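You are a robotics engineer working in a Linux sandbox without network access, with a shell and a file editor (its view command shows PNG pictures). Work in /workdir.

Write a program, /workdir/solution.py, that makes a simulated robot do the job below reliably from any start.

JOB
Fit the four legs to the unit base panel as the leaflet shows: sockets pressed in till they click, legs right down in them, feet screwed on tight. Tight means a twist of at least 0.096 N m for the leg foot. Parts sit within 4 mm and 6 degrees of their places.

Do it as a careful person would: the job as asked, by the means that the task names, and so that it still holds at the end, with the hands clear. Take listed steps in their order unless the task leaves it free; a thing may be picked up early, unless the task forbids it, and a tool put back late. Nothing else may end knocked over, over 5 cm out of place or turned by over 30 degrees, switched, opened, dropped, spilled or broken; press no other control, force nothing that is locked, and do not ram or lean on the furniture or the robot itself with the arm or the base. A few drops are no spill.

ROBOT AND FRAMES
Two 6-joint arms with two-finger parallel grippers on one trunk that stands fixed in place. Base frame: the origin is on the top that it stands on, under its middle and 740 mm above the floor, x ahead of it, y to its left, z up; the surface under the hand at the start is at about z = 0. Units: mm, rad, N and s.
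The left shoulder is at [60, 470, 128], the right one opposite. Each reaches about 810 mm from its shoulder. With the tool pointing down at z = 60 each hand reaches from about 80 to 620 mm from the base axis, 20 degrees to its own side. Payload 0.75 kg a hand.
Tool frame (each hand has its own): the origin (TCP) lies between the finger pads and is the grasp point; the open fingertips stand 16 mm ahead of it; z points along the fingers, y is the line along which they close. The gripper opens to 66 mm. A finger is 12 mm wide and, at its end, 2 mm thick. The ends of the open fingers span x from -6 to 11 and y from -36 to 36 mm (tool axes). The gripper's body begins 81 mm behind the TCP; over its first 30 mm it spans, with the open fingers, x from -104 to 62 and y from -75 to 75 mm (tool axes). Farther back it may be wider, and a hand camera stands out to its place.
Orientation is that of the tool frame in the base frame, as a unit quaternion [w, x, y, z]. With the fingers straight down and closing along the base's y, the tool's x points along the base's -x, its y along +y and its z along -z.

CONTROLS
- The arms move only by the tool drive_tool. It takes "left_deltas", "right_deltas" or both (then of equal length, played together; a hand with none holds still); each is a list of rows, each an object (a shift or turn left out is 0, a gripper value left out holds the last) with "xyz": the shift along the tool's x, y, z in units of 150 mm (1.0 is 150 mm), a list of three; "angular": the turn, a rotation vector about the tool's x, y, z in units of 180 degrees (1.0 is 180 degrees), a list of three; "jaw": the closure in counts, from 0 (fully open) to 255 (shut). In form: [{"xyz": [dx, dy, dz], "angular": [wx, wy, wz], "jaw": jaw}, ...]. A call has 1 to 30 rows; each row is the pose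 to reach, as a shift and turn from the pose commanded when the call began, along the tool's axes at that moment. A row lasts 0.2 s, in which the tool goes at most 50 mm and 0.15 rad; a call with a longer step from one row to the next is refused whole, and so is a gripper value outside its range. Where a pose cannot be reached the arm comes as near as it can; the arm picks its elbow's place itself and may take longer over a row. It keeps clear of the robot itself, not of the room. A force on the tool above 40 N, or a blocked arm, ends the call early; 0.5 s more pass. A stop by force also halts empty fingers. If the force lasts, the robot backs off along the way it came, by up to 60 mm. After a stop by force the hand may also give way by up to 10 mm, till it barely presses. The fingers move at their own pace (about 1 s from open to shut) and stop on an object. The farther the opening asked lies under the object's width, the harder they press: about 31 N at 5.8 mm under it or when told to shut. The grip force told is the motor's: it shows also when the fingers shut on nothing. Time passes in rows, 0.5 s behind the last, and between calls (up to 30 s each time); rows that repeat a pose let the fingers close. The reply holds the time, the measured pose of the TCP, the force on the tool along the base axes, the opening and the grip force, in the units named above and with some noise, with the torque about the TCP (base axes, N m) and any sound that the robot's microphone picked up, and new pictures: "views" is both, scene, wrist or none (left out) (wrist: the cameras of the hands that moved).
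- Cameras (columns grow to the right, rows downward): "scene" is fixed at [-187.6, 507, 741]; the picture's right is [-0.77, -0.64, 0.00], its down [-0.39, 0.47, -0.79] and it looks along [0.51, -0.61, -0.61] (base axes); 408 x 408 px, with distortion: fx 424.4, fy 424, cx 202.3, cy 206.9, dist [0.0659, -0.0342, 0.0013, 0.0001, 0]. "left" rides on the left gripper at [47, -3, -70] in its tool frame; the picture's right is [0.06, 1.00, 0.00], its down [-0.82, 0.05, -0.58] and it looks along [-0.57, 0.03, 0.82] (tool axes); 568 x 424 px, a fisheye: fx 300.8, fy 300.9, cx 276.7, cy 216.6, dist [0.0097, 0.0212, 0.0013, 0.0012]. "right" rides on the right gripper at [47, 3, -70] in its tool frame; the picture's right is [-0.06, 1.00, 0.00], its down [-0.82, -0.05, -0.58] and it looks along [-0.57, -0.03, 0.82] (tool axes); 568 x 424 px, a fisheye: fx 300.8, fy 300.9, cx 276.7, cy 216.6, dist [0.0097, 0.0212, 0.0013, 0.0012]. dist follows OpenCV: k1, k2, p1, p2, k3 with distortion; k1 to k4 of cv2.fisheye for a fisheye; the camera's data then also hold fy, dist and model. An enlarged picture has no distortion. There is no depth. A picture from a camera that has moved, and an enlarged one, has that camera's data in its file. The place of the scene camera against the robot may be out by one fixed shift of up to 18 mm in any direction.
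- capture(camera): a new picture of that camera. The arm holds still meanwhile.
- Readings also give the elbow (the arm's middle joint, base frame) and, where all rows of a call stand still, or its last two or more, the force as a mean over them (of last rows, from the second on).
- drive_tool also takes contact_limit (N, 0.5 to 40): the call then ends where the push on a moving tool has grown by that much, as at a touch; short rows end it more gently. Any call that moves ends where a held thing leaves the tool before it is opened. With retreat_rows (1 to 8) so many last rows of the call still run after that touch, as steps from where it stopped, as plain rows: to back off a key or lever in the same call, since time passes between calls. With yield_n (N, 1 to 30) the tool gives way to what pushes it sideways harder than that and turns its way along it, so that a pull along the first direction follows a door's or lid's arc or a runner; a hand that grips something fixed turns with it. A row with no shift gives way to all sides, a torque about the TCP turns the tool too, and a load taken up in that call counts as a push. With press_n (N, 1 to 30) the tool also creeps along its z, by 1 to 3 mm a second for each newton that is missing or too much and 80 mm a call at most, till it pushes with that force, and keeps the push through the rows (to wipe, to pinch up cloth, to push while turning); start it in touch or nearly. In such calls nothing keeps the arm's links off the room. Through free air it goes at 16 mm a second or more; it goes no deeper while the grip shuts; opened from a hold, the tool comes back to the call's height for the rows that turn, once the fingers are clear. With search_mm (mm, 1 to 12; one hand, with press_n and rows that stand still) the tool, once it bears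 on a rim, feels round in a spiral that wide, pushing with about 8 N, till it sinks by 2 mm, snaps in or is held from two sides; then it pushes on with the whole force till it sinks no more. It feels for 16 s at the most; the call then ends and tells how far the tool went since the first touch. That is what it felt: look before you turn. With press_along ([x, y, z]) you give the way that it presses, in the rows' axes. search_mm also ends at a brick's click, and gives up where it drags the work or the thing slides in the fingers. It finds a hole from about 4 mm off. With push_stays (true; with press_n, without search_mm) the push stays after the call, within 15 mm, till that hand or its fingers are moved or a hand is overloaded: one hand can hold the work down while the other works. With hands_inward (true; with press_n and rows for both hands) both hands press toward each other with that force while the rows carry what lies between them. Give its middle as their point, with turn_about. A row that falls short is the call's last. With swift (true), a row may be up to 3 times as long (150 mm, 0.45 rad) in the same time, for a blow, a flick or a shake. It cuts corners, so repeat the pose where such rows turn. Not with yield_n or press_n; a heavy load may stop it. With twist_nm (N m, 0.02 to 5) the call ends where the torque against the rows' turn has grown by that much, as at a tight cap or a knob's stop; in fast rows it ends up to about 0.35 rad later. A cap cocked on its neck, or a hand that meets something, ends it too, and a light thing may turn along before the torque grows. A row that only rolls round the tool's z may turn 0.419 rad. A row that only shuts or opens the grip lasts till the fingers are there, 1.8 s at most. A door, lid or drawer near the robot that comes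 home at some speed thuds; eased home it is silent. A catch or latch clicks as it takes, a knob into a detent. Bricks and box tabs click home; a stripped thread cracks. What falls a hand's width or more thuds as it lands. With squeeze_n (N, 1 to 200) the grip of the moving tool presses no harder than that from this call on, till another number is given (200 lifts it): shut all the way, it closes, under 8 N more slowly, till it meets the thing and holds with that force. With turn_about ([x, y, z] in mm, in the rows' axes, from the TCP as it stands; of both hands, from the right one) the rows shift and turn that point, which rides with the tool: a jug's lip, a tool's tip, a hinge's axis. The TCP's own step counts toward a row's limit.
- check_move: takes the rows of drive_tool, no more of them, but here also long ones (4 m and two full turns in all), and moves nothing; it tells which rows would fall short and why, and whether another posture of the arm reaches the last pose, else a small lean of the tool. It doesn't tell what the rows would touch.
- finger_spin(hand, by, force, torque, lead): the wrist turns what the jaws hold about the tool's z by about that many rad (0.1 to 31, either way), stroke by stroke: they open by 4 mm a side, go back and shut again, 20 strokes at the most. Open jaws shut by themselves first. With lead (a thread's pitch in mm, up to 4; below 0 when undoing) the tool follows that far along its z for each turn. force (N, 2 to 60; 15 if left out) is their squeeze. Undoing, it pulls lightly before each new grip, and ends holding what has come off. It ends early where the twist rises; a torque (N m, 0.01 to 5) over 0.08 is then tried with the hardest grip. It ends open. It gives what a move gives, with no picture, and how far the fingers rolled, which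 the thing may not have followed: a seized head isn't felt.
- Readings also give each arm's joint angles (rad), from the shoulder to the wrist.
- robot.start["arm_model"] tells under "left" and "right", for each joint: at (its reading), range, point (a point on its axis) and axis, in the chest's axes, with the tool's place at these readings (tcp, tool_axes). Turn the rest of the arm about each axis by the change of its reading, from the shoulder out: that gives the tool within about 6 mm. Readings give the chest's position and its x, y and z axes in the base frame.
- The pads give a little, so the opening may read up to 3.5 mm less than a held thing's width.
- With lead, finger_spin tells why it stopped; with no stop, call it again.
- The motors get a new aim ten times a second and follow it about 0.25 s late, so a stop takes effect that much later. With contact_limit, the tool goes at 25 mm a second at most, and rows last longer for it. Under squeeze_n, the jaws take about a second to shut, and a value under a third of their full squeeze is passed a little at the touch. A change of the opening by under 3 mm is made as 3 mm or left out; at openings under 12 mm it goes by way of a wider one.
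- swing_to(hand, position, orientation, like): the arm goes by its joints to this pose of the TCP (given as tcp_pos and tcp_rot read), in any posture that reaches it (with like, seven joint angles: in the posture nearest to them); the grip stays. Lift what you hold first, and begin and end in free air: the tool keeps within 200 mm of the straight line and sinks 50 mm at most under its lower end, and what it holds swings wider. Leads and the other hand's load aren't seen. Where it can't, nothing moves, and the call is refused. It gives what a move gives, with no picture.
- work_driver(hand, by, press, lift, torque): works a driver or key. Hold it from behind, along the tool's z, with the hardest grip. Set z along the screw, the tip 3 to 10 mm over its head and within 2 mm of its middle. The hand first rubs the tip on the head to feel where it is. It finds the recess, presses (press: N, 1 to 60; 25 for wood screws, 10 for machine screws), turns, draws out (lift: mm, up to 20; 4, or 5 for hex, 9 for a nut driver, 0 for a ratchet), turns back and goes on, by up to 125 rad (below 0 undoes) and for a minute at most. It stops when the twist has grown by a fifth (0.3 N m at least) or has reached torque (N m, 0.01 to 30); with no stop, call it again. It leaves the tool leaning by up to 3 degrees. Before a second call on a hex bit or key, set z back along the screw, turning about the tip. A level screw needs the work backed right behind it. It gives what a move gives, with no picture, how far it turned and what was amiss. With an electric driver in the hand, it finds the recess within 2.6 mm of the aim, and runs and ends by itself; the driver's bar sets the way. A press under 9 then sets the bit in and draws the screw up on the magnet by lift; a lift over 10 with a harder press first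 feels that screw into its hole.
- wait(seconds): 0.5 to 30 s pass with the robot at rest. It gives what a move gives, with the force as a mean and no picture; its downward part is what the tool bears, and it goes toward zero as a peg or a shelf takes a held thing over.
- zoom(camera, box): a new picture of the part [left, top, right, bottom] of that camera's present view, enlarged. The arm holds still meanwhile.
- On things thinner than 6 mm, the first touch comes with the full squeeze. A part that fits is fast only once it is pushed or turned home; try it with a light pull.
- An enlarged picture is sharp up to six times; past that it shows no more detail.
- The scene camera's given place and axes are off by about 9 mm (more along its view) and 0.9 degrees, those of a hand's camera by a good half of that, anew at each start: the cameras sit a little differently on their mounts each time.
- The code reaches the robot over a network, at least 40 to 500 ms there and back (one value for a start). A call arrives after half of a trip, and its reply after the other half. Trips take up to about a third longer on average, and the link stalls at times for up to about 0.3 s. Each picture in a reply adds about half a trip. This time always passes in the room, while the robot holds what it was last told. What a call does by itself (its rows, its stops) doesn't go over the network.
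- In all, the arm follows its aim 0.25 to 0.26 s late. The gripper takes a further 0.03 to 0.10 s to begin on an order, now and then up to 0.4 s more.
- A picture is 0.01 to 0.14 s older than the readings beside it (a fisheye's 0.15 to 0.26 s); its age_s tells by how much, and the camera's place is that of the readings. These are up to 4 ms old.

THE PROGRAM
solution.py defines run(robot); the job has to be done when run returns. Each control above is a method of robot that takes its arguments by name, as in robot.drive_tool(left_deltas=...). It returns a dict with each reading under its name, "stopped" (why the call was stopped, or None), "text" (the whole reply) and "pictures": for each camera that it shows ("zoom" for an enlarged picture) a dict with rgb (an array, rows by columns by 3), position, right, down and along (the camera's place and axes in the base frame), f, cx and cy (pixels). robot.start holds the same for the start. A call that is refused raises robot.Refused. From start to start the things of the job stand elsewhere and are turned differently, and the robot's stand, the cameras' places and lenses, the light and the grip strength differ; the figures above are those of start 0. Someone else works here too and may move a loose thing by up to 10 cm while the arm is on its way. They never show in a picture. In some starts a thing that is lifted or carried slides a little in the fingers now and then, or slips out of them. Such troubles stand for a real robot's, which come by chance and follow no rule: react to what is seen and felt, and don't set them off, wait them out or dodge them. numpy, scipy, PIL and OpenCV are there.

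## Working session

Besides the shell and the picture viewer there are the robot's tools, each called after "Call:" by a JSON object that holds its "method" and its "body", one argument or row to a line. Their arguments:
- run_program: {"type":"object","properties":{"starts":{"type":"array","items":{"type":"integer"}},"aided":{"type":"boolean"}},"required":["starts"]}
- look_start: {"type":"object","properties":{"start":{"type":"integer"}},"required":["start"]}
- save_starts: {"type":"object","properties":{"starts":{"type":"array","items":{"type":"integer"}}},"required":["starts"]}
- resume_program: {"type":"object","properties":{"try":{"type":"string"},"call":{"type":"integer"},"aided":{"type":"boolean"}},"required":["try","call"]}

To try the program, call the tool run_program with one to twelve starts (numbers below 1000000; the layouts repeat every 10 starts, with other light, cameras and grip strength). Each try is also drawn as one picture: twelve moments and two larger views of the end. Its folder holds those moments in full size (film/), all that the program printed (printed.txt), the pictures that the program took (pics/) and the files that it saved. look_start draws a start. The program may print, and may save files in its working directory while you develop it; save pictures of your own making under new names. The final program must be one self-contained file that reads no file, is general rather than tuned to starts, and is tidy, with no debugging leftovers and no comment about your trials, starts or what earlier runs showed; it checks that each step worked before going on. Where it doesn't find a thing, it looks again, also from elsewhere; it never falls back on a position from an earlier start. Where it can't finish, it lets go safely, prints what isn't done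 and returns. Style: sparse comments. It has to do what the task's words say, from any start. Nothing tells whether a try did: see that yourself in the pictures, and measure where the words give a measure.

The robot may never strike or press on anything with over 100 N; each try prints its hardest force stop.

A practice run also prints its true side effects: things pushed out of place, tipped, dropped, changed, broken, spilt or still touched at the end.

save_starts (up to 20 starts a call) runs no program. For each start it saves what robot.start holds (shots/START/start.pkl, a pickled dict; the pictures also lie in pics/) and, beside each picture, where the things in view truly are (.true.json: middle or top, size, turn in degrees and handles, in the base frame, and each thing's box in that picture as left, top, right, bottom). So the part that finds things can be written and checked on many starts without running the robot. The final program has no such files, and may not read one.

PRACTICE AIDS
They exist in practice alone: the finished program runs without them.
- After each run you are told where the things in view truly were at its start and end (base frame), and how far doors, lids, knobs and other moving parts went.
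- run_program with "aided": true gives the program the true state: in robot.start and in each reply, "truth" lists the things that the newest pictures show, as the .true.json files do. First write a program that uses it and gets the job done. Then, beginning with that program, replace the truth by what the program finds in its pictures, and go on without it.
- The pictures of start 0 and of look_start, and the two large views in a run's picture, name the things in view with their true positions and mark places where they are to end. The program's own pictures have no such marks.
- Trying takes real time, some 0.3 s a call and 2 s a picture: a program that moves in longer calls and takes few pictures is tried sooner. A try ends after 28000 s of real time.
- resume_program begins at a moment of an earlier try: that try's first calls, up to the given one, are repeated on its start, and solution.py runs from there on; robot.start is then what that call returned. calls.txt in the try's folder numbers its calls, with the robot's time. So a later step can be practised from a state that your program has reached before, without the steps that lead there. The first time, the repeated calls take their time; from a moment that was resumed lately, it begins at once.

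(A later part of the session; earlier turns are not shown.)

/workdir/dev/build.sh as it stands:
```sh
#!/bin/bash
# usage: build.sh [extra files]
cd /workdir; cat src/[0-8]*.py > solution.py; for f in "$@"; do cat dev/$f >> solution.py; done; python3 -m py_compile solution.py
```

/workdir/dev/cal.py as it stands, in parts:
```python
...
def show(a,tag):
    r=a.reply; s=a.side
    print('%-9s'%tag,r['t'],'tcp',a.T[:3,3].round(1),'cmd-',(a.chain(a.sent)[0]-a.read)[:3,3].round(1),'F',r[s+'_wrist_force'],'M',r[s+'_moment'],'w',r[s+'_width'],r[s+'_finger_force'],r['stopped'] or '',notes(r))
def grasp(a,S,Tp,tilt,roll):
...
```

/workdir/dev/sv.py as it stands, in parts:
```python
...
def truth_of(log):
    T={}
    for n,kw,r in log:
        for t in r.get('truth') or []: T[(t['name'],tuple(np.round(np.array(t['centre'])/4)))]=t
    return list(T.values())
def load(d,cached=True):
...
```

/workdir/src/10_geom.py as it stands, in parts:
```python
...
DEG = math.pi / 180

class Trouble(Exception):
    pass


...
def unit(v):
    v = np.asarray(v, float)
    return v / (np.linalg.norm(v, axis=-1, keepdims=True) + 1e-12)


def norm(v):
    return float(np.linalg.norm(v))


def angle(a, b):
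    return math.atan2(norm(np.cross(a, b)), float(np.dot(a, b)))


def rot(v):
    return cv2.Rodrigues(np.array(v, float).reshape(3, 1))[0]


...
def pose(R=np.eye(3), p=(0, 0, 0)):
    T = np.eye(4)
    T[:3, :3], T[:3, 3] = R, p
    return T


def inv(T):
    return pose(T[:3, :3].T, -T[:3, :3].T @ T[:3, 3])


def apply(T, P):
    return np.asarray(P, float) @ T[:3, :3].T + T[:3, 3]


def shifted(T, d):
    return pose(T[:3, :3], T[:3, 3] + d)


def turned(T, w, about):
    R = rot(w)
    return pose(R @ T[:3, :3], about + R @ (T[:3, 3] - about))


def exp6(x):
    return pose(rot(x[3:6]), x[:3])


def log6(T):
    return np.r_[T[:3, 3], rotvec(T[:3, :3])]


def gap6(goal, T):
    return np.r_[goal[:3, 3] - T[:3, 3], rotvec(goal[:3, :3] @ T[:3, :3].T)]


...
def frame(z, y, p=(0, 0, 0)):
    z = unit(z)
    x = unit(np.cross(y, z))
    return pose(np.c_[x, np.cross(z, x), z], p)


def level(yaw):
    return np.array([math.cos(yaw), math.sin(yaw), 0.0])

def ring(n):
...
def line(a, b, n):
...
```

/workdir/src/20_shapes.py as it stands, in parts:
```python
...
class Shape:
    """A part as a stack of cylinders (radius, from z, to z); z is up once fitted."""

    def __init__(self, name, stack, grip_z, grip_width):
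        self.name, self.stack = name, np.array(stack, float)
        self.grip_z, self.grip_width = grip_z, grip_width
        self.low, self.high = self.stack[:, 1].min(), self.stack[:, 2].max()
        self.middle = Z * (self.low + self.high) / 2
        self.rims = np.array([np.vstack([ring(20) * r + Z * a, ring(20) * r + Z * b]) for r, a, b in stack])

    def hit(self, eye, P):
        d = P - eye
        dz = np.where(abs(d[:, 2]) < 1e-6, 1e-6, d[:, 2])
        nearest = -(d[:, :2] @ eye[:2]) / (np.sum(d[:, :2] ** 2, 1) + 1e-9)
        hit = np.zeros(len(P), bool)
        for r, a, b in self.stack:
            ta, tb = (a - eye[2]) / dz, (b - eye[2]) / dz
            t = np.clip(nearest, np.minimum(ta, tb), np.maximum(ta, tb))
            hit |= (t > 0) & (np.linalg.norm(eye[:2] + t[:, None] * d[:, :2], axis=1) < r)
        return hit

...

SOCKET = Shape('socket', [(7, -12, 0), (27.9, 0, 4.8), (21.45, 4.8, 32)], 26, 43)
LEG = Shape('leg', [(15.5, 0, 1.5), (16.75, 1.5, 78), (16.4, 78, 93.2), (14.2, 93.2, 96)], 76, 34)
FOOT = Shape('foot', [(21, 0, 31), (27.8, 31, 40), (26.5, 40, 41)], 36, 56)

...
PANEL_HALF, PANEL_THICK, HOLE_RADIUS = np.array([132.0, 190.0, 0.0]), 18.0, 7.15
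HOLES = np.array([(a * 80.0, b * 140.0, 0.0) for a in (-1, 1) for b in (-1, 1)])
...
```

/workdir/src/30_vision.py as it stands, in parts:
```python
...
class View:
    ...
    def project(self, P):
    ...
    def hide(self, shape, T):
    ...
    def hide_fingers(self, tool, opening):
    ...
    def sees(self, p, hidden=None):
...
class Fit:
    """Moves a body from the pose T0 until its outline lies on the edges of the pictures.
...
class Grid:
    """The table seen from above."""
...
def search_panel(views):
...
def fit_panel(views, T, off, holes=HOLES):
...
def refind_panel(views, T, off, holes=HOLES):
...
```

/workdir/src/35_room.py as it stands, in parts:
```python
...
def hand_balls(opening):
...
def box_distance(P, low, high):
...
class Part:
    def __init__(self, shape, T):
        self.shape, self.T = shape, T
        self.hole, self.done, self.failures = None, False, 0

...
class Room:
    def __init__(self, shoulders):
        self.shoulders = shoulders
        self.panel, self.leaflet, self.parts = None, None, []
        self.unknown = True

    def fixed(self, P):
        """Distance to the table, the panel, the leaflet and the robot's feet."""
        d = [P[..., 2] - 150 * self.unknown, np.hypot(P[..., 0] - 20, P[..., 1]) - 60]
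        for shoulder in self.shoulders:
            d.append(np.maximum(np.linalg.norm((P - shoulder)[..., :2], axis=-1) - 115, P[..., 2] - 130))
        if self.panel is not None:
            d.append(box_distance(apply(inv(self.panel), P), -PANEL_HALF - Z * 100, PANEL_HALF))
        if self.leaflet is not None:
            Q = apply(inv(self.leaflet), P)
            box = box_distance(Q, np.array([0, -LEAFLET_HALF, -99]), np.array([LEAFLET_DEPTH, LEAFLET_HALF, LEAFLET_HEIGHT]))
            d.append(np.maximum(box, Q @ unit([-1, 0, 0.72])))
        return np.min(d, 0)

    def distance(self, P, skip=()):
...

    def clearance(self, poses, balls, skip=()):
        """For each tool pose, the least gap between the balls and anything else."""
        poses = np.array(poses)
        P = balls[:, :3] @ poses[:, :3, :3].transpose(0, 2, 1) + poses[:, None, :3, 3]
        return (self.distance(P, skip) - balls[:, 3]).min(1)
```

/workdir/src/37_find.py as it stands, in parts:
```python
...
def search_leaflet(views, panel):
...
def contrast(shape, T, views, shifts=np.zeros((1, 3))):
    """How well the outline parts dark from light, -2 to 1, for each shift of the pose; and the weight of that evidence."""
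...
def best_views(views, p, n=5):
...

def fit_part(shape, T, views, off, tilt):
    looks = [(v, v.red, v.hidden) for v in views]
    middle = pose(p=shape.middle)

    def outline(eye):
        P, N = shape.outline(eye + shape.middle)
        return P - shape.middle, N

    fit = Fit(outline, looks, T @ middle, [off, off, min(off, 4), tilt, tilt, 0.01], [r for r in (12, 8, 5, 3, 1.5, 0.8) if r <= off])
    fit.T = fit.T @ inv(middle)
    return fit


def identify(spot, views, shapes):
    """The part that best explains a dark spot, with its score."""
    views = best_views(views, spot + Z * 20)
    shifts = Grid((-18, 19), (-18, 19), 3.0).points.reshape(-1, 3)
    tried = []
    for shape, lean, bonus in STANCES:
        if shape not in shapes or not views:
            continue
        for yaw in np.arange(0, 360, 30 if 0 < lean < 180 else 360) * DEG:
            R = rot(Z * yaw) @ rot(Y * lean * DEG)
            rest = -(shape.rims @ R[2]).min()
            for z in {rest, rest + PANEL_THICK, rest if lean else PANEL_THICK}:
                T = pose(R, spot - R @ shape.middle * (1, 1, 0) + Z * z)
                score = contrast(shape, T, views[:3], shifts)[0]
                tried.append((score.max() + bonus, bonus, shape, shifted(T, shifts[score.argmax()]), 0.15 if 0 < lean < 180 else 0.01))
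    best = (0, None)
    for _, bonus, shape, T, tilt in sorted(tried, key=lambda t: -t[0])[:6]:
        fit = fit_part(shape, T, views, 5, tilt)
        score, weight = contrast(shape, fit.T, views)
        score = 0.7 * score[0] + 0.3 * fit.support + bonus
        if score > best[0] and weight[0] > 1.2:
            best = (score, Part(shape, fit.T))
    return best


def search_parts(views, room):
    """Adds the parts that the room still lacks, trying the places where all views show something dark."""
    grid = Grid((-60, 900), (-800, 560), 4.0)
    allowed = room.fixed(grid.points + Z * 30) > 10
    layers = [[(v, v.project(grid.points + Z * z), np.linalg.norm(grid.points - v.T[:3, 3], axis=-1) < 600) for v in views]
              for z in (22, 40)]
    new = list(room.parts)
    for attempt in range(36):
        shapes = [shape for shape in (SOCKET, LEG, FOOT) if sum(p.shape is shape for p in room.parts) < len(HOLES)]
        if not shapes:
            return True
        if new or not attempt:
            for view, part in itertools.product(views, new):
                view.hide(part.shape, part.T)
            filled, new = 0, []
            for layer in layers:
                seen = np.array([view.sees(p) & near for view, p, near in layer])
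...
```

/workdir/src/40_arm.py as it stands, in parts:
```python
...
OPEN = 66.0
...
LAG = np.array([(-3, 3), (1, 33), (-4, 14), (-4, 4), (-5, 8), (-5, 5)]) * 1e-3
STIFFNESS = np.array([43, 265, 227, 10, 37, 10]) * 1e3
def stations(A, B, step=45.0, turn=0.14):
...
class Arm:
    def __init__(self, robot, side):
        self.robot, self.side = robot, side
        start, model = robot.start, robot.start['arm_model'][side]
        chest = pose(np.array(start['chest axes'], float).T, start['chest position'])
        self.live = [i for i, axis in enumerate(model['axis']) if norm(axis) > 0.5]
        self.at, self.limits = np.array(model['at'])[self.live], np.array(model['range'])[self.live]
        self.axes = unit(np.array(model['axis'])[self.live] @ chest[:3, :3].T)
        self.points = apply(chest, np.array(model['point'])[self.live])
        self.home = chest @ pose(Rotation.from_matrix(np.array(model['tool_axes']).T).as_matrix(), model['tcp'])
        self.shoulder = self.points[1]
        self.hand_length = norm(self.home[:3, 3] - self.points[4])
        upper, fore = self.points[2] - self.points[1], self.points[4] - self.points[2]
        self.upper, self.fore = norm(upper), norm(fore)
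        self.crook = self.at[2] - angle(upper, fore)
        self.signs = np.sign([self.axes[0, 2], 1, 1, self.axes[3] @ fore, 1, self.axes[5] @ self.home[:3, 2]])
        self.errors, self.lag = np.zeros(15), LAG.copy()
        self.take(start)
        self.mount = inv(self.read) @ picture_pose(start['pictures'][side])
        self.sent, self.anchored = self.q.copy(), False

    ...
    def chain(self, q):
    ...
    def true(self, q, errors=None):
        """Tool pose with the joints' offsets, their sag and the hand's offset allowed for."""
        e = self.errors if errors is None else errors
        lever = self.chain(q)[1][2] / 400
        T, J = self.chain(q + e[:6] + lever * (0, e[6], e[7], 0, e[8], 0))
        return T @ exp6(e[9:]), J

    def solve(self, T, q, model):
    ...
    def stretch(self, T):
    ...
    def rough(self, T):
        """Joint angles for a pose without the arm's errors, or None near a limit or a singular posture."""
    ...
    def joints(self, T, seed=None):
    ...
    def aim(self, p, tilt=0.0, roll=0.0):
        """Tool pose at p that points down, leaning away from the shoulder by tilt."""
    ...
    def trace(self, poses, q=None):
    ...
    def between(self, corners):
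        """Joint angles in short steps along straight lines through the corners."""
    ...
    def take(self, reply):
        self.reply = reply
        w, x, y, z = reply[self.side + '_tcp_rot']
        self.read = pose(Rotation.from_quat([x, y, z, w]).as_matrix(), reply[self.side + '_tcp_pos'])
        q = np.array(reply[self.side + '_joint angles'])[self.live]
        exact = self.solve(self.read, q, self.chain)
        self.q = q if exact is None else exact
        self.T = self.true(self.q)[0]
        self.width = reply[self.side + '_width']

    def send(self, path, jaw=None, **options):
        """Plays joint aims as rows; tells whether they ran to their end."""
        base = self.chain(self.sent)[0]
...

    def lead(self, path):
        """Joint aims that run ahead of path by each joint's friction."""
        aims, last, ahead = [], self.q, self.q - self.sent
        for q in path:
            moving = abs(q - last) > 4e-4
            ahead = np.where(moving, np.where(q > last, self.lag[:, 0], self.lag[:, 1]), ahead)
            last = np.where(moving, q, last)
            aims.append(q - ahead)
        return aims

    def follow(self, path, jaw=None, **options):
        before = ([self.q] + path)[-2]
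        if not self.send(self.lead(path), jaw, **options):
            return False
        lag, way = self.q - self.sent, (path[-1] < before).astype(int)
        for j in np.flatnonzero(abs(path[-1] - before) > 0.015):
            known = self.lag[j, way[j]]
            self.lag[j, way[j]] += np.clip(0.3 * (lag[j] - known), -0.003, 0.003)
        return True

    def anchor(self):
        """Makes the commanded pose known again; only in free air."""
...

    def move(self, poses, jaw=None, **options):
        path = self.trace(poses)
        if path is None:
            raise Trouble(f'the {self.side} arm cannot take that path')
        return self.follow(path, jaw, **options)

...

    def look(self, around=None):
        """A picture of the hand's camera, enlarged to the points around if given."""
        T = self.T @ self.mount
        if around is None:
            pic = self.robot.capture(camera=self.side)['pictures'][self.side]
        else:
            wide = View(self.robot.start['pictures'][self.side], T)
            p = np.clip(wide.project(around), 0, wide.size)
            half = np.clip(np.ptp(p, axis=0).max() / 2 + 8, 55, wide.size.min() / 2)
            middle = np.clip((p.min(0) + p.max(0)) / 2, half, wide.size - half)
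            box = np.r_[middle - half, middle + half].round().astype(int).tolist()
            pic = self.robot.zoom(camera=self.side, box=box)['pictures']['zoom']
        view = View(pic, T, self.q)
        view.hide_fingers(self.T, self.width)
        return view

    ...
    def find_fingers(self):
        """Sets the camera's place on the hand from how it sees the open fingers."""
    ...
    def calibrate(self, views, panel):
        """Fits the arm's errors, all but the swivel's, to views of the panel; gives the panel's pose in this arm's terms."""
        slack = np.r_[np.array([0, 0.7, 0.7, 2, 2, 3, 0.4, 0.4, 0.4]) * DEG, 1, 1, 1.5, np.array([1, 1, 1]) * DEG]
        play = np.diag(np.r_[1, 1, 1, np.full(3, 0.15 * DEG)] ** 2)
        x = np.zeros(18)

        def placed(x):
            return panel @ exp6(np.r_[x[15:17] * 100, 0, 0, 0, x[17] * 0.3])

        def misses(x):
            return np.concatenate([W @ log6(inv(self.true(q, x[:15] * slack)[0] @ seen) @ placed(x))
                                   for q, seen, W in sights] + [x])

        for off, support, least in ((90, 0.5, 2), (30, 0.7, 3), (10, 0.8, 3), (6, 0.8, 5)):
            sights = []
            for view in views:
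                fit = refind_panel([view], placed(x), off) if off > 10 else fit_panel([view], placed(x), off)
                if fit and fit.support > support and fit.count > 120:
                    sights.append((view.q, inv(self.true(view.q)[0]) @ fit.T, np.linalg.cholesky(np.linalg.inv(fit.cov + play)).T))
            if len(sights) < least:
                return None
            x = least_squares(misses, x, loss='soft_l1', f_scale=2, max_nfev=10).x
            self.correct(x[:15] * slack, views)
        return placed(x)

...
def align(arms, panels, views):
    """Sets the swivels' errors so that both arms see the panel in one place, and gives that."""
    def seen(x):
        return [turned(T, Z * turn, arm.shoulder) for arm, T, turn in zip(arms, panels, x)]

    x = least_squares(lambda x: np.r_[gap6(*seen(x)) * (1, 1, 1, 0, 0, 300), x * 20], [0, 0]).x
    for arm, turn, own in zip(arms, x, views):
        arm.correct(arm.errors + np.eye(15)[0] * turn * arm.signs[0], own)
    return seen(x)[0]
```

```bash
cd /workdir; python3 - <<'E'
s=open('src/20_shapes.py').read()
s=s.replace('''    """A part as a stack of cylinders (radius, from z, to z); z is up once fitted."""

    def __init__(self, name, stack, grip_z, grip_width):
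        self.name, self.stack = name, np.array(stack, float)
        self.grip_z, self.grip_width = grip_z, grip_width
''','''    """A part as a stack of cylinders (radius, from z, to z); z is up once fitted.

    grips: z at which it is held from its upper and from its lower end.
    seat: its height on the thing that takes it. entry: how far it slides in to get there.
    """

    def __init__(self, name, stack, grips, seat, entry):
        self.name, self.stack = name, np.array(stack, float)
        self.grips, self.seat, self.entry = grips, seat, entry
''')
s=s.replace('''for r, a, b in stack])

''','''for r, a, b in stack])
        self.balls = np.array([(*(u * (r - 7) + Z * z), 7) for r, a, b in stack if b - a > 4
                               for z in np.linspace(a + min(7, b - a), b - min(7, b - a), 1 + int((b - a) / 25)) for u in ring(6)])

    def grasp(self, turn, tilt):
        """The tool's pose in the part's frame."""
        return pose(rot(Z * turn) @ rot(Y * (math.pi - tilt)), Z * self.grips[int(abs(tilt) > 1.7)])

''')
s=s.replace("(21.45, 4.8, 32)], 26, 43)","(21.45, 4.8, 32)], (26, 3), 0, 12)").replace("(14.2, 93.2, 96)], 76, 34)","(14.2, 93.2, 96)], (76, 20), 5, 27)").replace("(26.5, 40, 41)], 36, 56)","(26.5, 40, 41)], (36, 8), 90, 6)\nSHAPES = (SOCKET, LEG, FOOT)\nTHREAD_LENGTH, PITCH = 11.5, 4.0")
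open('src/20_shapes.py','w').write(s)

s=open('src/37_find.py').read()
a=s.index("def fit_part("); b=s.index("def identify(")
s=s[:a]+'''def fit_part(shape, T, views, off, lift, tilt, pivot=None):
    """Fits a part that is up to off across and lift along its axis from T, and leans by tilt about the pivot."""
    pivot = shape.middle if pivot is None else pivot

    def outline(eye):
        P, N = shape.outline(eye + pivot)
        return P - pivot, N

    fit = Fit(outline, [(v, v.red, v.hidden) for v in views], T @ pose(p=pivot), [off, off, lift, tilt, tilt, 0.001],
              [r for r in (12, 8, 5, 3, 1.5, 0.8) if r <= max(off, 5)])
    fit.T = fit.T @ pose(p=-pivot)
    return fit


'''+s[b:]
s=s.replace("fit_part(shape, T, views, 5, tilt)","fit_part(shape, T, views, 5, 4, tilt)").replace("for shape in (SOCKET, LEG, FOOT) if","for shape in SHAPES if")
open('src/37_find.py','w').write(s)

s=open('src/35_room.py').read()
s=s.replace('''    def fixed(self, P):''','''    def at(self, hole, shape):
        return next((p for p in self.parts if p.hole == hole and p.shape is shape), None)

    def seat(self, hole, shape):
        """Where a part rests once it is put on what the hole already holds."""
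        below = self.panel @ pose(p=HOLES[hole]) if shape is SOCKET else self.at(hole, SHAPES[SHAPES.index(shape) - 1]).T
        return below @ pose(p=Z * shape.seat)

    def move_panel(self, T):
        for part in self.parts:
            if box_distance(apply(inv(self.panel), part.middle), -PANEL_HALF, PANEL_HALF + Z * 200) < 0:
                part.T = T @ inv(self.panel) @ part.T
        self.panel = T

    def fixed(self, P):''')
s=s.replace("self.hole, self.done, self.failures = None, False, 0","self.hole, self.done = None, False")
open('src/35_room.py','w').write(s)

s=open('src/40_arm.py').read()
s=s.replace('''        self.errors, self.lag = np.zeros(15), LAG.copy()
''','''        self.errors, self.lag = np.zeros(16), LAG.copy()
        self.part, self.hold, self.sounds = None, None, ''
''')
s=s.replace("lever * (0, e[6], e[7], 0, e[8], 0))\n        return T @ exp6(e[9:]), J","lever * np.r_[0, e[6:10], 0])\n        return T @ exp6(e[10:]), J")
s=s.replace('''        self.width = reply[self.side + '_width']
''','''        self.width = reply[self.side + '_width']
        self.sounds += str(reply.get('heard') or '')
        self.settled = False
''')
a=s.index("    def lead(self, path):"); b=s.index("    def follow(")
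s=s[:a]+'''    def lead(self, path, push=0.0):
        """Joint aims that run ahead of path by each joint's friction, and bear down with push."""
        aims, last, ahead = [], self.q, self.q - self.sent
        for q in path:
            bend = -push * self.chain(q)[1][2] / STIFFNESS if push else 0
            way = q - last + 0.1 * bend
            moving = abs(way) > 4e-4
            ahead = np.where(moving, np.where(way > 0, self.lag[:, 0], self.lag[:, 1]), ahead)
            last = np.where(moving, q, last)
            aims.append(q - ahead + bend)
        return aims

'''+s[b:]
s=s.replace('''        if not self.send(self.lead(path), jaw, **options):
            return False
''','''        self.play(self.lead(path), jaw)
''').replace("def follow(self, path, jaw=None, **options):","def follow(self, path, jaw=None):").replace('''-0.003, 0.003)
        return True
''','''-0.003, 0.003)
''')
s=s.replace('''    def lead(self''','''    def play(self, path, jaw=None):
        if not self.send(path, jaw):
            raise Trouble(f"the {self.side} arm was stopped: {self.reply['stopped'] or 'out of reach'}")

    def lead(self''')
a=s.index("    def move(self, poses"); b=s.index("    def look(")
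s=s[:a]+'''    def move(self, poses):
        path = self.trace(poses)
        if path is None:
            raise Trouble(f'the {self.side} arm cannot take that path')
        self.follow(path)

    def nudge(self, T, point, way, strict):
        """Adds to the joints' aims what is missing to T, sparing the joints that would have to turn back."""
        J = self.true(self.q)[1]
        J[:3] += np.cross(J[3:].T, self.T[:3, :3] @ point).T
        miss = np.r_[apply(T, point) - apply(self.T, point), gap6(T, self.T)[3:]]
        step = np.linalg.solve(J, miss if strict else np.r_[way * (miss[:3] @ way), 0, 0, 0])
        free = 0.5 * abs(step) + (0.01, 0, 0, 0, 0, 0) + 1e-4
        W = np.diag([10, 10, 10, 50, 50, 20.0])
        W[:3, :3] -= 9.3 * np.outer(way, way)
        A = W @ J * free
        step += free * np.linalg.solve(A.T @ A + np.eye(6), A.T @ W @ (miss - J @ step))
        self.play([self.sent + step])

    def ease(self, T, point, way):
        """Comes to T along a straight line, on which the joints' friction stays the same."""
        self.move(stations(self.T, shifted(T, way * 56), 15) + [shifted(T, way * h) for h in (44, 34)])
        for h in (25, 17, 11, 6, 3, 0):
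            self.nudge(shifted(T, way * h), point, way, h > 15)
        self.origin = (self.T, self.q, self.sent)

    def sunk(self, depth, push=0.0):
        """Joint aims for going on from the end of ease by depth, bearing down with push."""
        T, q, sent = self.origin
        there = self.solve(shifted(T, -Z * depth), q, self.true)
        if there is None:
            raise Trouble(f'the {self.side} arm cannot go straight down')
        return sent + there - q - push * self.chain(there)[1][2] / STIFFNESS

    def ramp(self, *stages):
        """Rows from the present aims through stages of (aims, number of rows)."""
        path = [self.sent]
        for aims, rows in stages:
            path += list(line(path[-1], aims, rows + 1)[1:])
        return path[1:]

    def grip(self, opening):
        self.play([self.sent], opening)

    def balls(self):
        balls = hand_balls(self.width)
        if self.part:
            own = self.part.shape.balls
            balls = np.vstack([balls, np.c_[apply(self.hold, own[:, :3]), own[:, 3]]])
        return balls

'''+s[b:]
s=s.replace('''        T = self.T @ self.mount
        if around is None:''','''        if not self.settled:
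            self.play([self.sent])
            self.settled = True
        T = self.T @ self.mount
        if around is None:''')
s=s.replace("np.array([0, 0.7, 0.7, 2, 2, 3, 0.4, 0.4, 0.4]) * DEG, 1, 1, 1.5, np.array([1, 1, 1]) * DEG]","np.array([0, 0.5, 0.5, 3, 2, 3, 0.3, 0.3, 1, 0.4]) * DEG, 1, 1, 1.5, np.full(3, 0.6 * DEG)]")
s=s.replace("x = np.zeros(18)","x = np.zeros(19)").replace("x[15:17] * 100, 0, 0, 0, x[17] * 0.3","x[16:18] * 100, 0, 0, 0, x[18] * 0.3").replace("x[:15] * slack","x[:16] * slack").replace("np.eye(15)[0]","np.eye(16)[0]")
open('src/40_arm.py','w').write(s)
E
cat > src/50_plan.py <<'E'


# ---------------------------------------------------------------- planning

TILTS = np.array([0, 15, 30, 45, 60, 90, 120, 135, -15, -30, -45, -60, -90, -120, -135]) * DEG
BACK = 75.0


def backed(T, by=BACK):
    return shifted(T, -T[:3, 2] * by)


def strain(arm, room, poses, balls, skip):
    """Cost of working at the first pose and passing the others; infinite if that cannot be done."""
    path = []
    for T in poses:
        path.append(arm.rough(T) if T[2, 2] < -0.4 and arm.stretch(T) < 0.98 else None)
        if path[-1] is None or abs(path[-1] - path[0]).max() > 1 or abs(path[-1][5]) > 2.8:
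            return math.inf
    gap, q = room.clearance(poses, balls, skip).min(), path[0]
    if gap < 0.5:
        return math.inf
    excess = np.maximum([(arm.stretch(poses[0]) - 0.85) / 0.05, (0.7 - q[4]) / 0.3, (22 - gap) / 6], 0)
    return float(excess @ excess + (q[3] / 0.5) ** 2 + (q[5] / 1.8) ** 2)


class Place:
    """A pose in which a part can rest, with the ways in which each hand can hold it there."""

    def __init__(self, room, shape, T, skip):
        self.room, self.shape, self.T, self.skip, self.known = room, shape, T, skip, {}

    def grasps(self, arm):
        if arm not in self.known:
            best = self.known[arm] = {}
            for tilt, turn in itertools.product(TILTS, np.arange(0, 360, 10) * DEG):
                G = self.T @ self.shape.grasp(turn, tilt)
                cost = strain(arm, self.room, [G, backed(G, 35), backed(G), shifted(G, Z * 85)], hand_balls(OPEN), self.skip)
                cost += (angle(G[:3, 2], -Z) / 0.7) ** 2 + (tilt < 0) * 1.5
                if cost < best.get(tilt, (math.inf,))[0]:
                    best[tilt] = (cost, turn)
        return self.known[arm]


def best_carry(arms, start, end):
    """Cheapest way to take a part from one place to another in one grip: (cost, arm, grasp)."""
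    ways = [(cost + end.grasps(arm)[tilt][0], arm, start.shape.grasp(turn, tilt))
            for arm in arms for tilt, (cost, turn) in start.grasps(arm).items() if tilt in end.grasps(arm)]
    return min(ways, key=lambda way: way[0], default=(math.inf, None, None))


def resting_places(room, part, leans):
    """Free places on the panel, and on the table where parts have stood, to put a part down."""
    spots = [apply(room.panel, (x, y, 0)) for x in (-60, 0, 60) for y in (-70, 0, 70)] + room.vacated
    for spot, lean in itertools.product(spots, leans):
        if room.distance(spot[None] + Z * 45, room.parts)[0] > 35 and room.gap_to_parts(spot, [part]) > (75 if lean else 55):
            for yaw in np.arange(0, 360, 45 if lean else 360) * DEG:
                yield Place(room, part.shape, part.shape.resting(spot, yaw, lean * DEG), [part])


def plan_carry(arms, room, shape, hole):
    """Next carry toward filling the hole: (part, arm, grasp, pose to put it down at or None for the hole)."""
    seat = Place(room, shape, room.seat(hole, shape), [p for p in room.parts if p.hole == hole])
    loose = [(p, Place(room, shape, p.T, [p])) for p in room.parts if p.shape is shape and p.hole is None]
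    ways = [(*best_carry(arms, start, seat), part, None) for part, start in loose]
    for leans in ((0,), (LYING[shape],)):
        if min([way[0] for way in ways], default=0) < 25:
            break
        for part, start in loose:
            for stop in resting_places(room, part, leans):
                cost, arm, grasp = best_carry(arms, start, stop)
                if cost < math.inf:
                    ways.append((cost + best_carry(arms, stop, seat)[0] + 10, arm, grasp, part, stop.T))
    cost, arm, grasp, part, stop = min(ways, key=lambda way: way[0], default=(math.inf,) * 5)
    if cost == math.inf:
        raise Trouble(f'no {shape.name} can be taken to its place')
    return part, arm, grasp, stop


def plan_stroke(arms, room, foot):
    """The longest clockwise stroke about a foot: (arm, lean of the hand, first turn, last turn)."""
    skip, step, ways = [p for p in room.parts if p.hole == foot.hole], 5 * DEG, []
    for arm, tilt in itertools.product(arms, np.array([0, 20, 30, 40, 50]) * DEG):
        middle = arm.heading(foot.middle) - log6(foot.T)[5]

        def free(turn):
            G = foot.T @ FOOT.grasp(turn, tilt)
            return strain(arm, room, [G, backed(G)], hand_balls(OPEN), skip) < 13

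        if free(middle):
            ends = [next((k for k in range(19) if not free(middle + side * (k + 1) * step)), 19) * step for side in (1, -1)]
            ways.append((sum(ends) - 0.8 * tilt, arm, tilt, middle + ends[0], middle - ends[1]))
    if not ways:
        raise Trouble('no hand can turn the foot')
    return max(ways, key=lambda way: way[0])[1:]
E
python3 - <<'E'
s=open('/workdir/src/20_shapes.py').read()
s=s.replace('''    def hit(self''','''    def resting(self, spot, yaw, lean):
        R = rot(Z * yaw) @ rot(Y * lean)
        return pose(R, spot - R @ self.middle * (1, 1, 0) - Z * (self.rims @ R[2]).min())

    def hit(self''')
s=s.replace("THREAD_LENGTH,","LYING = {SOCKET: 103, LEG: 90, FOOT: 77.5}\nTHREAD_LENGTH,")
open('/workdir/src/20_shapes.py','w').write(s)
s=open('/workdir/src/37_find.py').read()
s=s.replace('''            R = rot(Z * yaw) @ rot(Y * lean * DEG)
            rest = -(shape.rims @ R[2]).min()
            for z in {rest, rest + PANEL_THICK, rest if lean else PANEL_THICK}:
                T = pose(R, spot - R @ shape.middle * (1, 1, 0) + Z * z)
''','''            for z in {0, PANEL_THICK, 0 if lean else PANEL_THICK + shape.low}:
                T = shape.resting(spot + Z * z, yaw, lean * DEG)
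''')
open('/workdir/src/37_find.py','w').write(s)
s=open('/workdir/src/35_room.py').read()
s=s.replace("self.panel, self.leaflet, self.parts = None, None, []","self.panel, self.leaflet, self.parts, self.vacated = None, None, [], []")
s=s.replace('''    def clearance(''','''    def gap_to_parts(self, spot, skip):
        return min([p.shape.distance(apply(inv(p.T), spot + Z * 20)) for p in self.parts if p not in skip], default=math.inf)

    def clearance(''')
open('/workdir/src/35_room.py','w').write(s)
E
cat > src/60_job.py <<'E'


# ---------------------------------------------------------------- the job

# Poses for looking over the table: heading toward the other arm (degrees), reach, height, lean, roll.
SURVEY = [(-22, 240, 280, -0.38, 0), (-25, 440, 225, -0.2, 0), (-15, 500, 260, 0.3, 0), (5, 500, 260, 0.3, 0.5),
          (0, 440, 225, -0.2, 0.5), (22, 240, 280, -0.38, 0), (25, 440, 225, -0.2, -0.6), (25, 500, 260, 0.3, -0.4),
          (62, 440, 225, -0.2, 0), (68, 240, 280, -0.38, 0)]
RUN_PUSH, TIGHT_PUSH = 10.0, 22.0


def surround(shape, T, margin):
    middle = apply(T, shape.middle)
    rims = apply(T, shape.rims.reshape(-1, 3))
    return rims + unit(rims - middle) * margin


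class Job:
    def __init__(self, robot):
        self.robot = robot
        self.arms = [Arm(robot, side) for side in ('right', 'left')]
        self.room = Room([arm.shoulder for arm in self.arms])
        self.random = np.random.default_rng(1)

    # Getting about

    def travel(self, arm, T, jaw=None):
        """Goes to T by the joints, with the shoulder raised as far as is needed to clear everything."""
        arm.anchor()
        q, ways = arm.joints(T), []
        if q is None:
            raise Trouble(f'the {arm.side} arm cannot reach that far')
        for up in (0, 0.07, 0.14, 0.22, 0.32, 0.45, 0.6):
            raised = np.eye(6)[1] * -up
            path = arm.between([arm.q, arm.q + raised, q + raised, q] if up else [arm.q, q])
            gaps = self.room.clearance([arm.true(x)[0] for x in [arm.q] + path], arm.balls(), [arm.part])
            steps = np.arange(len(gaps))
            wanted = np.minimum(35, np.minimum(gaps[0] + 3 * steps, gaps[-1] + 3 * steps[::-1]))
            ways.append(((gaps - wanted).min(), path))
            if ways[-1][0] > -4:
                break
        arm.follow(max(ways, key=lambda way: way[0])[1], jaw)

    def park(self, arm):
        home = arm.aim(arm.shoulder * (1, 1, 0) + (260, 0, 270))
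        if norm(gap6(home, arm.T)[:3]) > 40:
            self.travel(arm, home)

    def use(self, arm):
        for other in self.arms:
            if other is not arm:
                self.park(other)

    # Looking round

    def sweep(self, arm, jitter):
        inward, views = -np.sign(arm.shoulder[1]), []
        for heading, reach, height, tilt, roll in SURVEY:
            heading, roll = inward * (np.array([heading * DEG, roll]) + jitter * self.random.uniform(-1, 1, 2) * (0.15, 0.6))
            T = arm.aim(arm.shoulder * (1, 1, 0) + level(heading) * reach + Z * height, tilt, roll)
            if arm.joints(T) is not None:
                self.travel(arm, T, OPEN)
                arm.knows_fingers = arm.knows_fingers or arm.find_fingers()
                views.append(arm.look())
        return views

    def circle_panel(self, arm):
        """Views of the panel from varied postures."""
        middle, views = self.room.panel[:3, 3], []
        for roll, side in ((-1.2, 0.3), (-0.6, -0.35), (0, 0.35), (0, 0), (0.6, 0.3), (1.2, -0.3)):
            for _ in range(500):
                p = middle * (1, 1, 0) + self.random.uniform((-220, -80, 200), (110, 330, 260)) * (1, np.sign(arm.shoulder[1]), 1)
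                T = turned(arm.aim(p, self.random.uniform(-0.35, 0.6), roll), level(arm.heading(p)) * side, p)
                camera = T @ arm.mount
                if angle(middle - camera[:3, 3], camera[:3, :3] @ (0, -0.2, 1)) < 0.45 and arm.joints(T) is not None:
                    self.travel(arm, T)
                    views.append(arm.look())
                    break
        return views

    def calibrate(self):
        room, views, panels = self.room, [], []
        for arm in self.arms:
            self.use(arm)
            own, panel = [], None
            for attempt in range(3):
                own += self.sweep(arm, attempt > 0)
                if room.panel is None:
                    room.panel = search_panel(own)
                if room.panel is not None and arm.knows_fingers:
                    own += self.circle_panel(arm)
                    panel = arm.calibrate(own, room.panel)
                if panel is not None:
                    break
            else:
                raise Trouble(f'the {arm.side} camera does not find the panel')
            views.append(own)
            panels.append(panel)
        room.panel = align(self.arms, panels, views)
        return views[0] + views[1]

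    def look_round(self):
        self.room.unknown, views = True, []
        for arm in self.arms:
            self.use(arm)
            views += self.sweep(arm, True)
        return views

    def take_stock(self, views):
        """Finds the panel, the leaflet and all parts anew; tells whether none is missing."""
        room = self.room
        self.see_panel(best_views(views, room.panel[:3, 3], 6))
        room.leaflet, room.unknown = search_leaflet(views, room.panel), False
        before, room.parts = room.parts, []
        for hole in range(len(HOLES)):
            for shape in SHAPES:
                old = next((p for p in before if p.hole == hole and p.shape is shape), None)
                if old is None or not self.stands(old, best_views(views, old.middle)):
                    break
                room.parts.append(old)
        return search_parts(views, room) and room.leaflet is not None

    def stands(self, part, views):
        return bool(views) and contrast(part.shape, part.T, views, Grid((-6, 7), (-6, 7), 2.0).points.reshape(-1, 3))[0].max() > 0.2

    def see_panel(self, views):
        room, masks = self.room, [view.hidden.copy() for view in views]
        for view, part in itertools.product(views, room.parts):
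            view.hide(part.shape, part.T)
        fit = fit_panel(views, room.panel, 6)
        if fit.support < 0.6:
            fit = refind_panel(views, room.panel, 130)
        for view, mask in zip(views, masks):
            view.hidden = mask
        if fit is None or fit.support < 0.6 or fit.count < 60:
            raise Trouble('the panel is not where it was')
        LOG('panel', fit.count, fit.support, gap6(fit.T, room.panel))
        room.move_panel(fit.T)

    def see_part(self, arm, part, off, lift, tilt, pivot=None):
        """Takes a close look at a part and corrects its pose."""
        view = arm.look(surround(part.shape, part.T, off + 6))
        for other in self.room.parts:
            nearer = norm(other.middle - view.T[:3, 3]) < norm(part.middle - view.T[:3, 3])
            if other is not part and (nearer or other.hole is not None and other.hole == part.hole and other.shape is SOCKET):
                view.hide(other.shape, other.T)
        fit = fit_part(part.shape, part.T, [view], off, lift, tilt, pivot)
        LOG('see', part.shape.name, fit.count, fit.support, gap6(fit.T, part.T))
        if fit.support < 0.45 or fit.count < 30:
            raise Trouble(f'a {part.shape.name} is not where it was')
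        part.T = fit.T

    def see_held(self, arm):
        arm.part.T = arm.T @ arm.hold
        self.see_part(arm, arm.part, 5, 6, 0.12, apply(inv(arm.hold), np.zeros(3)))
        arm.hold = inv(arm.T) @ arm.part.T

    # Handling

    def reach_for(self, arm, part, grasp):
        """Looks at a part from close by and shuts the fingers on it."""
        self.use(arm)
        self.travel(arm, backed(part.T @ grasp), OPEN)
        level_part = angle(part.T[:3, 2], Z) < 0.1
        self.see_part(arm, part, 8, 2 if level_part else 4, 0.01 if level_part else 0.1)
        G = part.T @ grasp
        arm.ease(G, np.zeros(3), -G[:3, 2])
        LOG('at', gap6(G, arm.T))
        arm.grip(0)
        width = 2 * max(r for r, a, b in part.shape.stack if a <= grasp[2, 3] <= b)
        if not width - 7 < arm.width < width + 3:
            raise Trouble(f'the fingers missed the {part.shape.name}')

    def pick(self, arm, part, grasp):
        self.reach_for(arm, part, grasp)
        arm.part, arm.hold = part, inv(arm.T) @ part.T
        if part.shape is not SOCKET and apply(part.T, part.shape.rims)[..., 2].min() < 6:
            self.room.vacated.append(part.middle * (1, 1, 0))
        arm.move([shifted(arm.T, Z * h) for h in (3, 8, 15, 27, 42, 60)])
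        self.see_held(arm)

    def release(self, arm):
        arm.grip(OPEN)
        arm.part = None
        arm.move([backed(arm.T, h) for h in (4, 12, 25, 45, BACK)])

    def turn_for(self, arm, goal, skip):
        """The held part's best turn about its axis at the goal, as a pose in the part's frame."""
        def cost(turn):
            G = goal @ turn @ inv(arm.hold)
            return strain(arm, self.room, [G, backed(G), shifted(G, Z * 85)], hand_balls(OPEN), skip) + angle(G[:3, 2], -Z) ** 2

        turn = min((pose(rot(Z * a * DEG)) for a in range(0, 360, 5)), key=cost)
        if cost(turn) == math.inf:
            raise Trouble(f'the {arm.part.shape.name} cannot be put there as it is held')
        return turn

    def viewpoint(self, arm, G, points):
        """A pose near above G from which the camera sees the points past the held part."""
        view, best = View(self.robot.start['pictures'][arm.side], arm.mount), (-math.inf, None)
        view.hide_fingers(np.eye(4), arm.width)
        view.hide(arm.part.shape, arm.hold)
        for aside in np.vstack([np.zeros(3), ring(12) * 25, ring(12) * 45, ring(12) * 65]):
            T = shifted(G, aside + Z * 62)
            merit = view.sees(view.project(apply(inv(T), points))).mean() - norm(aside) / 250
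            if merit > best[0] and strain(arm, self.room, [T], arm.balls(), [arm.part]) < 40:
                best = (merit, T)
        if best[1] is None:
            raise Trouble('there is no room over the place')
        return best[1]

    def lower(self, arm, goal, above):
        """Brings the held part's origin to just that height over the goal."""
        arm.ease(shifted(goal, Z * above) @ inv(arm.hold), apply(arm.hold, Z * arm.part.shape.low), Z)
        LOG('over', gap6(shifted(goal, Z * above), arm.T @ arm.hold))

    def put_down(self, arm, goal):
        part = arm.part
        goal = goal @ self.turn_for(arm, goal, [part])
        self.travel(arm, shifted(goal, Z * 62) @ inv(arm.hold))
        self.see_held(arm)
        self.lower(arm, goal, 3)
        arm.play(arm.ramp((arm.sunk(5), 3)))
        part.T = goal
        self.release(arm)

    def insert(self, arm, hole):
        """Slides the held part into its place at the hole and leaves the fingers on it."""
        room, part, shape = self.room, arm.part, arm.part.shape
        stack = [p for p in room.parts if p.hole == hole]
        turn = self.turn_for(arm, room.seat(hole, shape), stack + [part])
        for attempt in range(4):
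            goal = room.seat(hole, shape) @ turn
            mouth = apply(goal, ring(12) * (7, 24, 18)[len(stack)] + Z * (shape.low + shape.entry))
            self.travel(arm, self.viewpoint(arm, shifted(goal, Z * shape.entry) @ inv(arm.hold), mouth))
            self.see_held(arm)
            self.see_panel([arm.look()])
            for below in stack:
                below.T = room.seat(hole, below.shape)
            if stack:
                self.see_part(arm, stack[-1], 1.5, 0.5, 0.03 if shape is FOOT else 0.004, np.zeros(3))
            goal = room.seat(hole, shape) @ turn

            def height():
                return (arm.T @ arm.hold)[2, 3] - goal[2, 3]

            self.lower(arm, goal, shape.entry + 3)
            TRUTH(self, arm, 'over')
            start, arm.sounds = height(), ''
            arm.play(arm.ramp((arm.sunk(9), 4)))
            LOG('entered', height(), arm.reply[arm.side + '_wrist_force'])
            while height() > 1.8:
                before = height()
                if before > shape.entry - 2.5:
                    break
                arm.play(arm.ramp((arm.sunk(min(start, start - before + 12), 3), 3)))
                LOG('sunk', height(), arm.reply[arm.side + '_wrist_force'])
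                if height() > before - 1:
                    break
            if height() < 3:
                part.T, part.hole = room.seat(hole, shape), hole
                return start - height()
            arm.move([shifted(goal, Z * (height() + h)) @ inv(arm.hold) for h in (3, 10, 20, 35, 50)])
        raise Trouble(f'the {shape.name} does not go in')

    def press(self, arm, depth, pushes):
        """Bears down on the held part, harder each time, till it is heard to snap in."""
        for push in pushes:
            if 'snap' in arm.sounds:
                break
            ran = arm.send(arm.ramp((arm.sunk(depth, push), 5), (arm.sunk(depth, push), 3), (arm.sunk(depth), 4)))
            LOG('press', push, ran, arm.sounds, arm.reply['stopped'], gap6(arm.T, arm.origin[0]))
            if not ran:
                break
        return 'snap' in arm.sounds

    def screw(self, foot):
        room = self.room
        arm, tilt, first, last = plan_stroke(self.arms, room, foot)
        LOG('strokes', arm.side, tilt / DEG, (first - last) / DEG)
        tight = 0
        for _ in range(40):
            self.reach_for(arm, foot, FOOT.grasp(first, tilt))
            left = apply(inv(room.seat(foot.hole, FOOT)), foot.T[:3, 3])[2] + THREAD_LENGTH
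            push = TIGHT_PUSH if left < 1.5 else RUN_PUSH
            turns = np.linspace(0, first - last, math.ceil((first - last) / 0.13) + 1)
            path = arm.trace([shifted(turned(arm.T, -Z * a, foot.middle), -Z * PITCH * a / (2 * math.pi)) for a in turns])
            if path is None:
                raise Trouble('the hand cannot turn the foot')
            aims = arm.lead(path, push)
            ran = arm.send(arm.ramp((aims[0], 3)) + aims[1:])
            LOG('stroke', left, push, ran, arm.reply['stopped'], arm.reply[arm.side + '_wrist_force'], arm.reply[arm.side + '_moment'],
                gap6(arm.T, arm.true(path[-1])[0]))
            if ran:
                arm.play(arm.ramp((arm.q - arm.lag.mean(1), 3)))
            foot.T = shifted(foot.T, -Z * min(max(left, 0), PITCH * turns[-1] / (2 * math.pi)))
            self.release(arm)
            TRUTH(self, arm, 'stroke', foot)
            tight += turns[-1] * (push == TIGHT_PUSH and ran)
            if tight > 4.5:
                return
        raise Trouble('a foot does not run down its thread')

    def fit(self, shape, hole):
        """Does the next thing toward having that part fitted at the hole."""
        part = self.room.at(hole, shape)
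        if part is None:
            part, arm, grasp, stop = plan_carry(self.arms, self.room, shape, hole)
            LOG('---- carry', shape.name, hole, arm.side, part.middle, angle(grasp[:3, 2], -Z) / DEG, stop is not None and stop[:3, 3])
            self.pick(arm, part, grasp)
            if stop is not None:
                return self.put_down(arm, stop)
            depth = self.insert(arm, hole)
            clicked = self.press(arm, depth, (19, 25, 30) if shape is SOCKET else (6,) if shape is LEG else (1,))
            self.release(arm)
            self.see_part(arm, part, 5, 4, 0.02)
            part.done = shape is LEG or clicked
            TRUTH(self, arm, 'placed', part)
        elif shape is FOOT:
            self.screw(part)
            part.done = True
        else:
            raise GiveUp('unclicked')

    def missing(self):
        """Steps still to do, in the leaflet's order; the holes that are hardest to reach come first."""
        far = sorted(range(len(HOLES)), key=lambda k: -norm(apply(self.room.panel, HOLES[k]) - self.arms[0].shoulder))
        return [(shape, k) for shape in SHAPES for k in far if not (self.room.at(k, shape) and self.room.at(k, shape).done)]

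    def work(self):
        views = self.calibrate()
        LOG('stock', self.take_stock(views), len(self.room.parts))
        CHECK(self)
        while self.missing():
            self.fit(*self.missing()[0])
        for arm in self.arms:
            self.park(arm)
E
sed -i 's/        self.part, self.hold, self.sounds = None, None, .*/        self.part, self.hold, self.sounds, self.knows_fingers = None, None, "", False/; s/self.sounds, self.knows_fingers = None, None, "", False/self.sounds, self.knows_fingers = None, None, '"''"', False/' src/40_arm.py
sed -i 's/^class Trouble(Exception):/class GiveUp(Exception):\n    pass\n\n\nclass Trouble(Exception):/' src/10_geom.py
cat > dev/dbg.py <<'E'

import pickle, time, traceback
np.set_printoptions(suppress=True, linewidth=220, precision=1)
DEBUG=False
_log=open('log.txt','w'); _S={'n':0,'t':0}
def _f(x):
    if isinstance(x,np.ndarray) and x.shape==(6,): return str(x*[1,1,1,57.3,57.3,57.3])
    if isinstance(x,(float,np.floating)): return '%.2f'%x
    return str(x)
def LOG(*a): _log.write('%d %.0fs '%(_S['n'],_S['t'])+' '.join(_f(x) for x in a)+'\n'); _log.flush()
def notes(r):
    return ' | '.join(l for l in r['text'].split('\n') if not l.startswith(('t:','left_','right_','chest','left joints','right joints','stops so far')))
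class Rec:
    def __init__(self, robot):
        self._r = robot; self.start = robot.start; self.Refused = robot.Refused; self.log = []; self.truth = {}
    def __getattr__(self, name):
        def call(**kw):
            r = getattr(self._r, name)(**kw); _S['n']+=1; _S['t']=r.get('t',_S['t'])
            self.log.append((name, kw, {k:v for k,v in r.items() if k!='pictures'}))
            if r.get('truth'): self.last = r['truth']
            if r.get('stopped') or r.get('heard') or 'out of reach' in r['text']: LOG('   !',name,notes(r)[:200])
            return r
        return call
def TRUTH(job,arm,tag,part=None):
    rb=job.robot
    if not rb.start.get('truth'): return
    p=(part or arm.part); c=p.middle if part else apply(arm.T@arm.hold,p.shape.middle)
    t=rb.capture(camera='scene')['truth']
    LOG('   truth',tag,[(x['name'].split()[-1],x['centre'],x['yaw'],x['tilt']) for x in t if norm((np.array(x['centre'])-c)[:2])<30 or 'panel' in x['name']])
def CHECK(job):
    for a in job.arms: LOG(a.side,np.degrees(a.errors[:10]),a.errors[10:13],np.degrees(a.errors[13:]))
    LOG('panel',log6(job.room.panel),'leaflet',job.room.leaflet is not None and log6(job.room.leaflet))
    LOG([(p.shape.name,p.middle.round().astype(int).tolist(),round(angle(p.T[:3,2],Z)/DEG)) for p in job.room.parts])
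def save_state(job,name):
    pickle.dump(([{k:v for k,v in a.__dict__.items() if k not in('robot','reply','part')} for a in job.arms],job.room.panel,job.room.leaflet,
                 [(p.shape.name,p.T,p.hole,p.done) for p in job.room.parts]),open(name,'wb'))
def run(robot):
    robot=Rec(robot); job=Job(robot); t0=time.time()
    try: job.work()
    except Exception: LOG(traceback.format_exc()); print(traceback.format_exc()[-300:])
    finally:
        print('calls',_S['n'],'t',_S['t'],'missing',job.room.panel is not None and len(job.missing()))
        pickle.dump(robot.log,open('log.pkl','wb')); save_state(job,'state.pkl')
E
dev/build.sh dbg.py; cat > dev/c6.py <<'E'
exec(open('/workdir/dev/sv.py').read().split("if __name__")[0])
LOG=lambda *a:None
for d in sorted(glob.glob('/workdir/runs/01[12]_*'))[eval('slice(%s)'%sys.argv[1])]:
    start,log,out=pickle.load(open(d+'/log.pkl','rb')); tr=truth_of(log)
    class Rb: pass
    rb=Rb(); rb.start=start; job=Job(rb); room=job.room; room.unknown=False
    for t in tr:
        c=np.array(t['centre'],float)
        if 'panel' in t['name']: room.panel=pose(p=c+Z*9)
        elif 'leaflet' in t['name']: room.leaflet=pose(rot(Z*(t['yaw']+90)*DEG),c*[1,1,0])@pose(p=(-96,0,0))
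        else:
            S={'socket':SOCKET,'leg':LEG,'foot':FOOT}[t['name'].split()[-1]]; R=rot(Z*t['yaw']*DEG)@rot(Y*t['tilt']*DEG)
            room.parts.append(Part(S,pose(R,c-R@S.middle)))
    t0=time.time(); out=[]
    while job.missing():
        S,k=job.missing()[0]
        part,arm,g,stop=plan_carry(job.arms,room,S,k)
        c=strain(arm,room,[part.T@g],hand_balls(66),[part])
        out.append('%s%d%s %.0f(%.0f)%s'%(S.name[0],k,arm.side[0],angle(g[:3,2],-Z)/DEG*np.sign(g[2,0]*-1+1e-9),c,'' if stop is None else '>%s'%stop[:2,3].round()))
        if stop is not None: part.T=stop
        else:
            part.T=room.seat(k,S); part.hole=k; part.done=True
            if S is FOOT:
                a,tilt,f,l=plan_stroke(job.arms,room,part); out.append('[%s %.0f %.0f]'%(a.side[0],tilt/DEG,(f-l)/DEG))
    print(d[-7:],' '.join(out),'%.0fs'%(time.time()-t0))
E
python3 dev/c6.py 0,5 > v/a.txt 2>&1 & python3 dev/c6.py 5,10 > v/b.txt 2>&1; wait; cat v/a.txt v/b.txt
```

```text
_start2 s3l 30(2) s1l 15(0) s2r 45(4) s0r 60(10) l3r 30(0) l1r 15(0) l2r 0(0) l0r 0(2) f3r 30(2) [r 50 120] f1r 15(0) [r 30 170] f2r 0(0) [r 0 190] f0r -15(0) [r 0 190] 12s
_start3 s3l 30(0) s1l 15(0) s2r 45(4) s0r 60(8) l3r 30(1) l1r 15(0) l2r 0(0) l0r 0(0) f3r 30(0) [r 50 120] f1r 15(0) [r 30 170] f2r 45(3) [r 0 190] f0r -45(3) [r 0 190] 11s
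_start6 s3l 15(0) s1l 0(0) s2l 30(5)>[ 340. -100.] s2r 0(0) s0r 60(7) l3r 45(3) l1r 15(0) l2r 0(0) l0r 15(2) f3r 45(3) [l 50 130] f1r 30(2) [l 0 190] f2r 0(0) [r 0 190] f0r -15(0) [r 0 190] 16s
_start7 s3l 15(0) s1l 0(0) s2r 30(2) s0r -45(4) l3r 30(1) l1r 15(0) l2r 0(0) l0r -30(1) f3r 30(2) [r 50 140] f1r 15(0) [r 0 190] f2r 0(0) [r 0 190] f0r -15(0) [r 0 190] 12s
start10 s3l 30(0) s1l 15(0) s2l 30(0)>[400. -80.] s2r 0(0) s0l 30(2)>[400. -80.] s0r 0(0) l3r 30(1) l1r 15(0) l2r 0(0) l0r 0(0) f3r 30(1) [r 50 120] f1r 15(0) [r 30 170] f2r 0(0) [r 0 190] f0r 0(3) [r 0 190] 17s
start11 s3l 30(0) s1l 15(0) s2l 30(1)>[400. -80.] s2r 0(0) s0l 45(1)>[ 340. -150.] s0r 0(0) l3r 30(2) l1r 15(0) l2r 0(0) l0r 0(0) f3r 30(1) [r 50 120] f1r 15(0) [r 30 170] f2r 0(0) [r 0 190] f0r -45(1) [r 0 190] 18s
start14 s3l 30(1) s1l 15(0) s2r 30(10) s0l 30(2)>[400. -80.] s0r 0(0) l3r 30(1) l1r 15(0) l2r 0(0) l0r 0(0) f3r 30(2) [r 50 120] f1r 15(0) [r 20 160] f2r 0(0) [r 0 190] f0r -30(1) [r 0 190] 15s
start15 s3l 30(0) s1l 15(0) s2l 30(2)>[400. -80.] s2r 0(0) s0l 30(2)>[400. -80.] s0r 0(0) l3r 30(0) l1r 15(0) l2r 0(0) l0r 0(2) f3r 30(2) [r 50 120] f1r 15(0) [r 20 160] f2r -15(0) [r 0 190] f0r 45(3) [r 0 190] 16s
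start18 s3l 30(0) s1l 15(0) s2l 30(1)>[400. -80.] s2r 0(0) s0r 60(10) l3r 30(1) l1r 15(0) l2r 0(0) l0r 15(2) f3r 30(1) [r 50 120] f1r 15(0) [r 20 160] f2r 0(0) [r 0 190] f0r -30(0) [r 0 190] 15s
start19 s3r 30(0) s1l 15(0) s2l 45(1)>[ 340. -150.] s2r 0(0) s0l 30(1)>[400. -80.] s0r 0(0) l3r 30(2) l1r 15(0) l2r 0(0) l0r 0(0) f3r 30(2) [r 50 120] f1r 15(2) [r 30 170] f2r -30(2) [r 0 190] f0r 45(4) [r 0 190] 16s
```

```bash
cd /workdir; sed -i 's/default=0) < 25:/default=0) < (12, 30)[leans != (0,)]:/; s/\[0\] + 10, arm, grasp/[0] + 5, arm, grasp/' src/50_plan.py; dev/build.sh dbg.py
```

```text
(no output)
```

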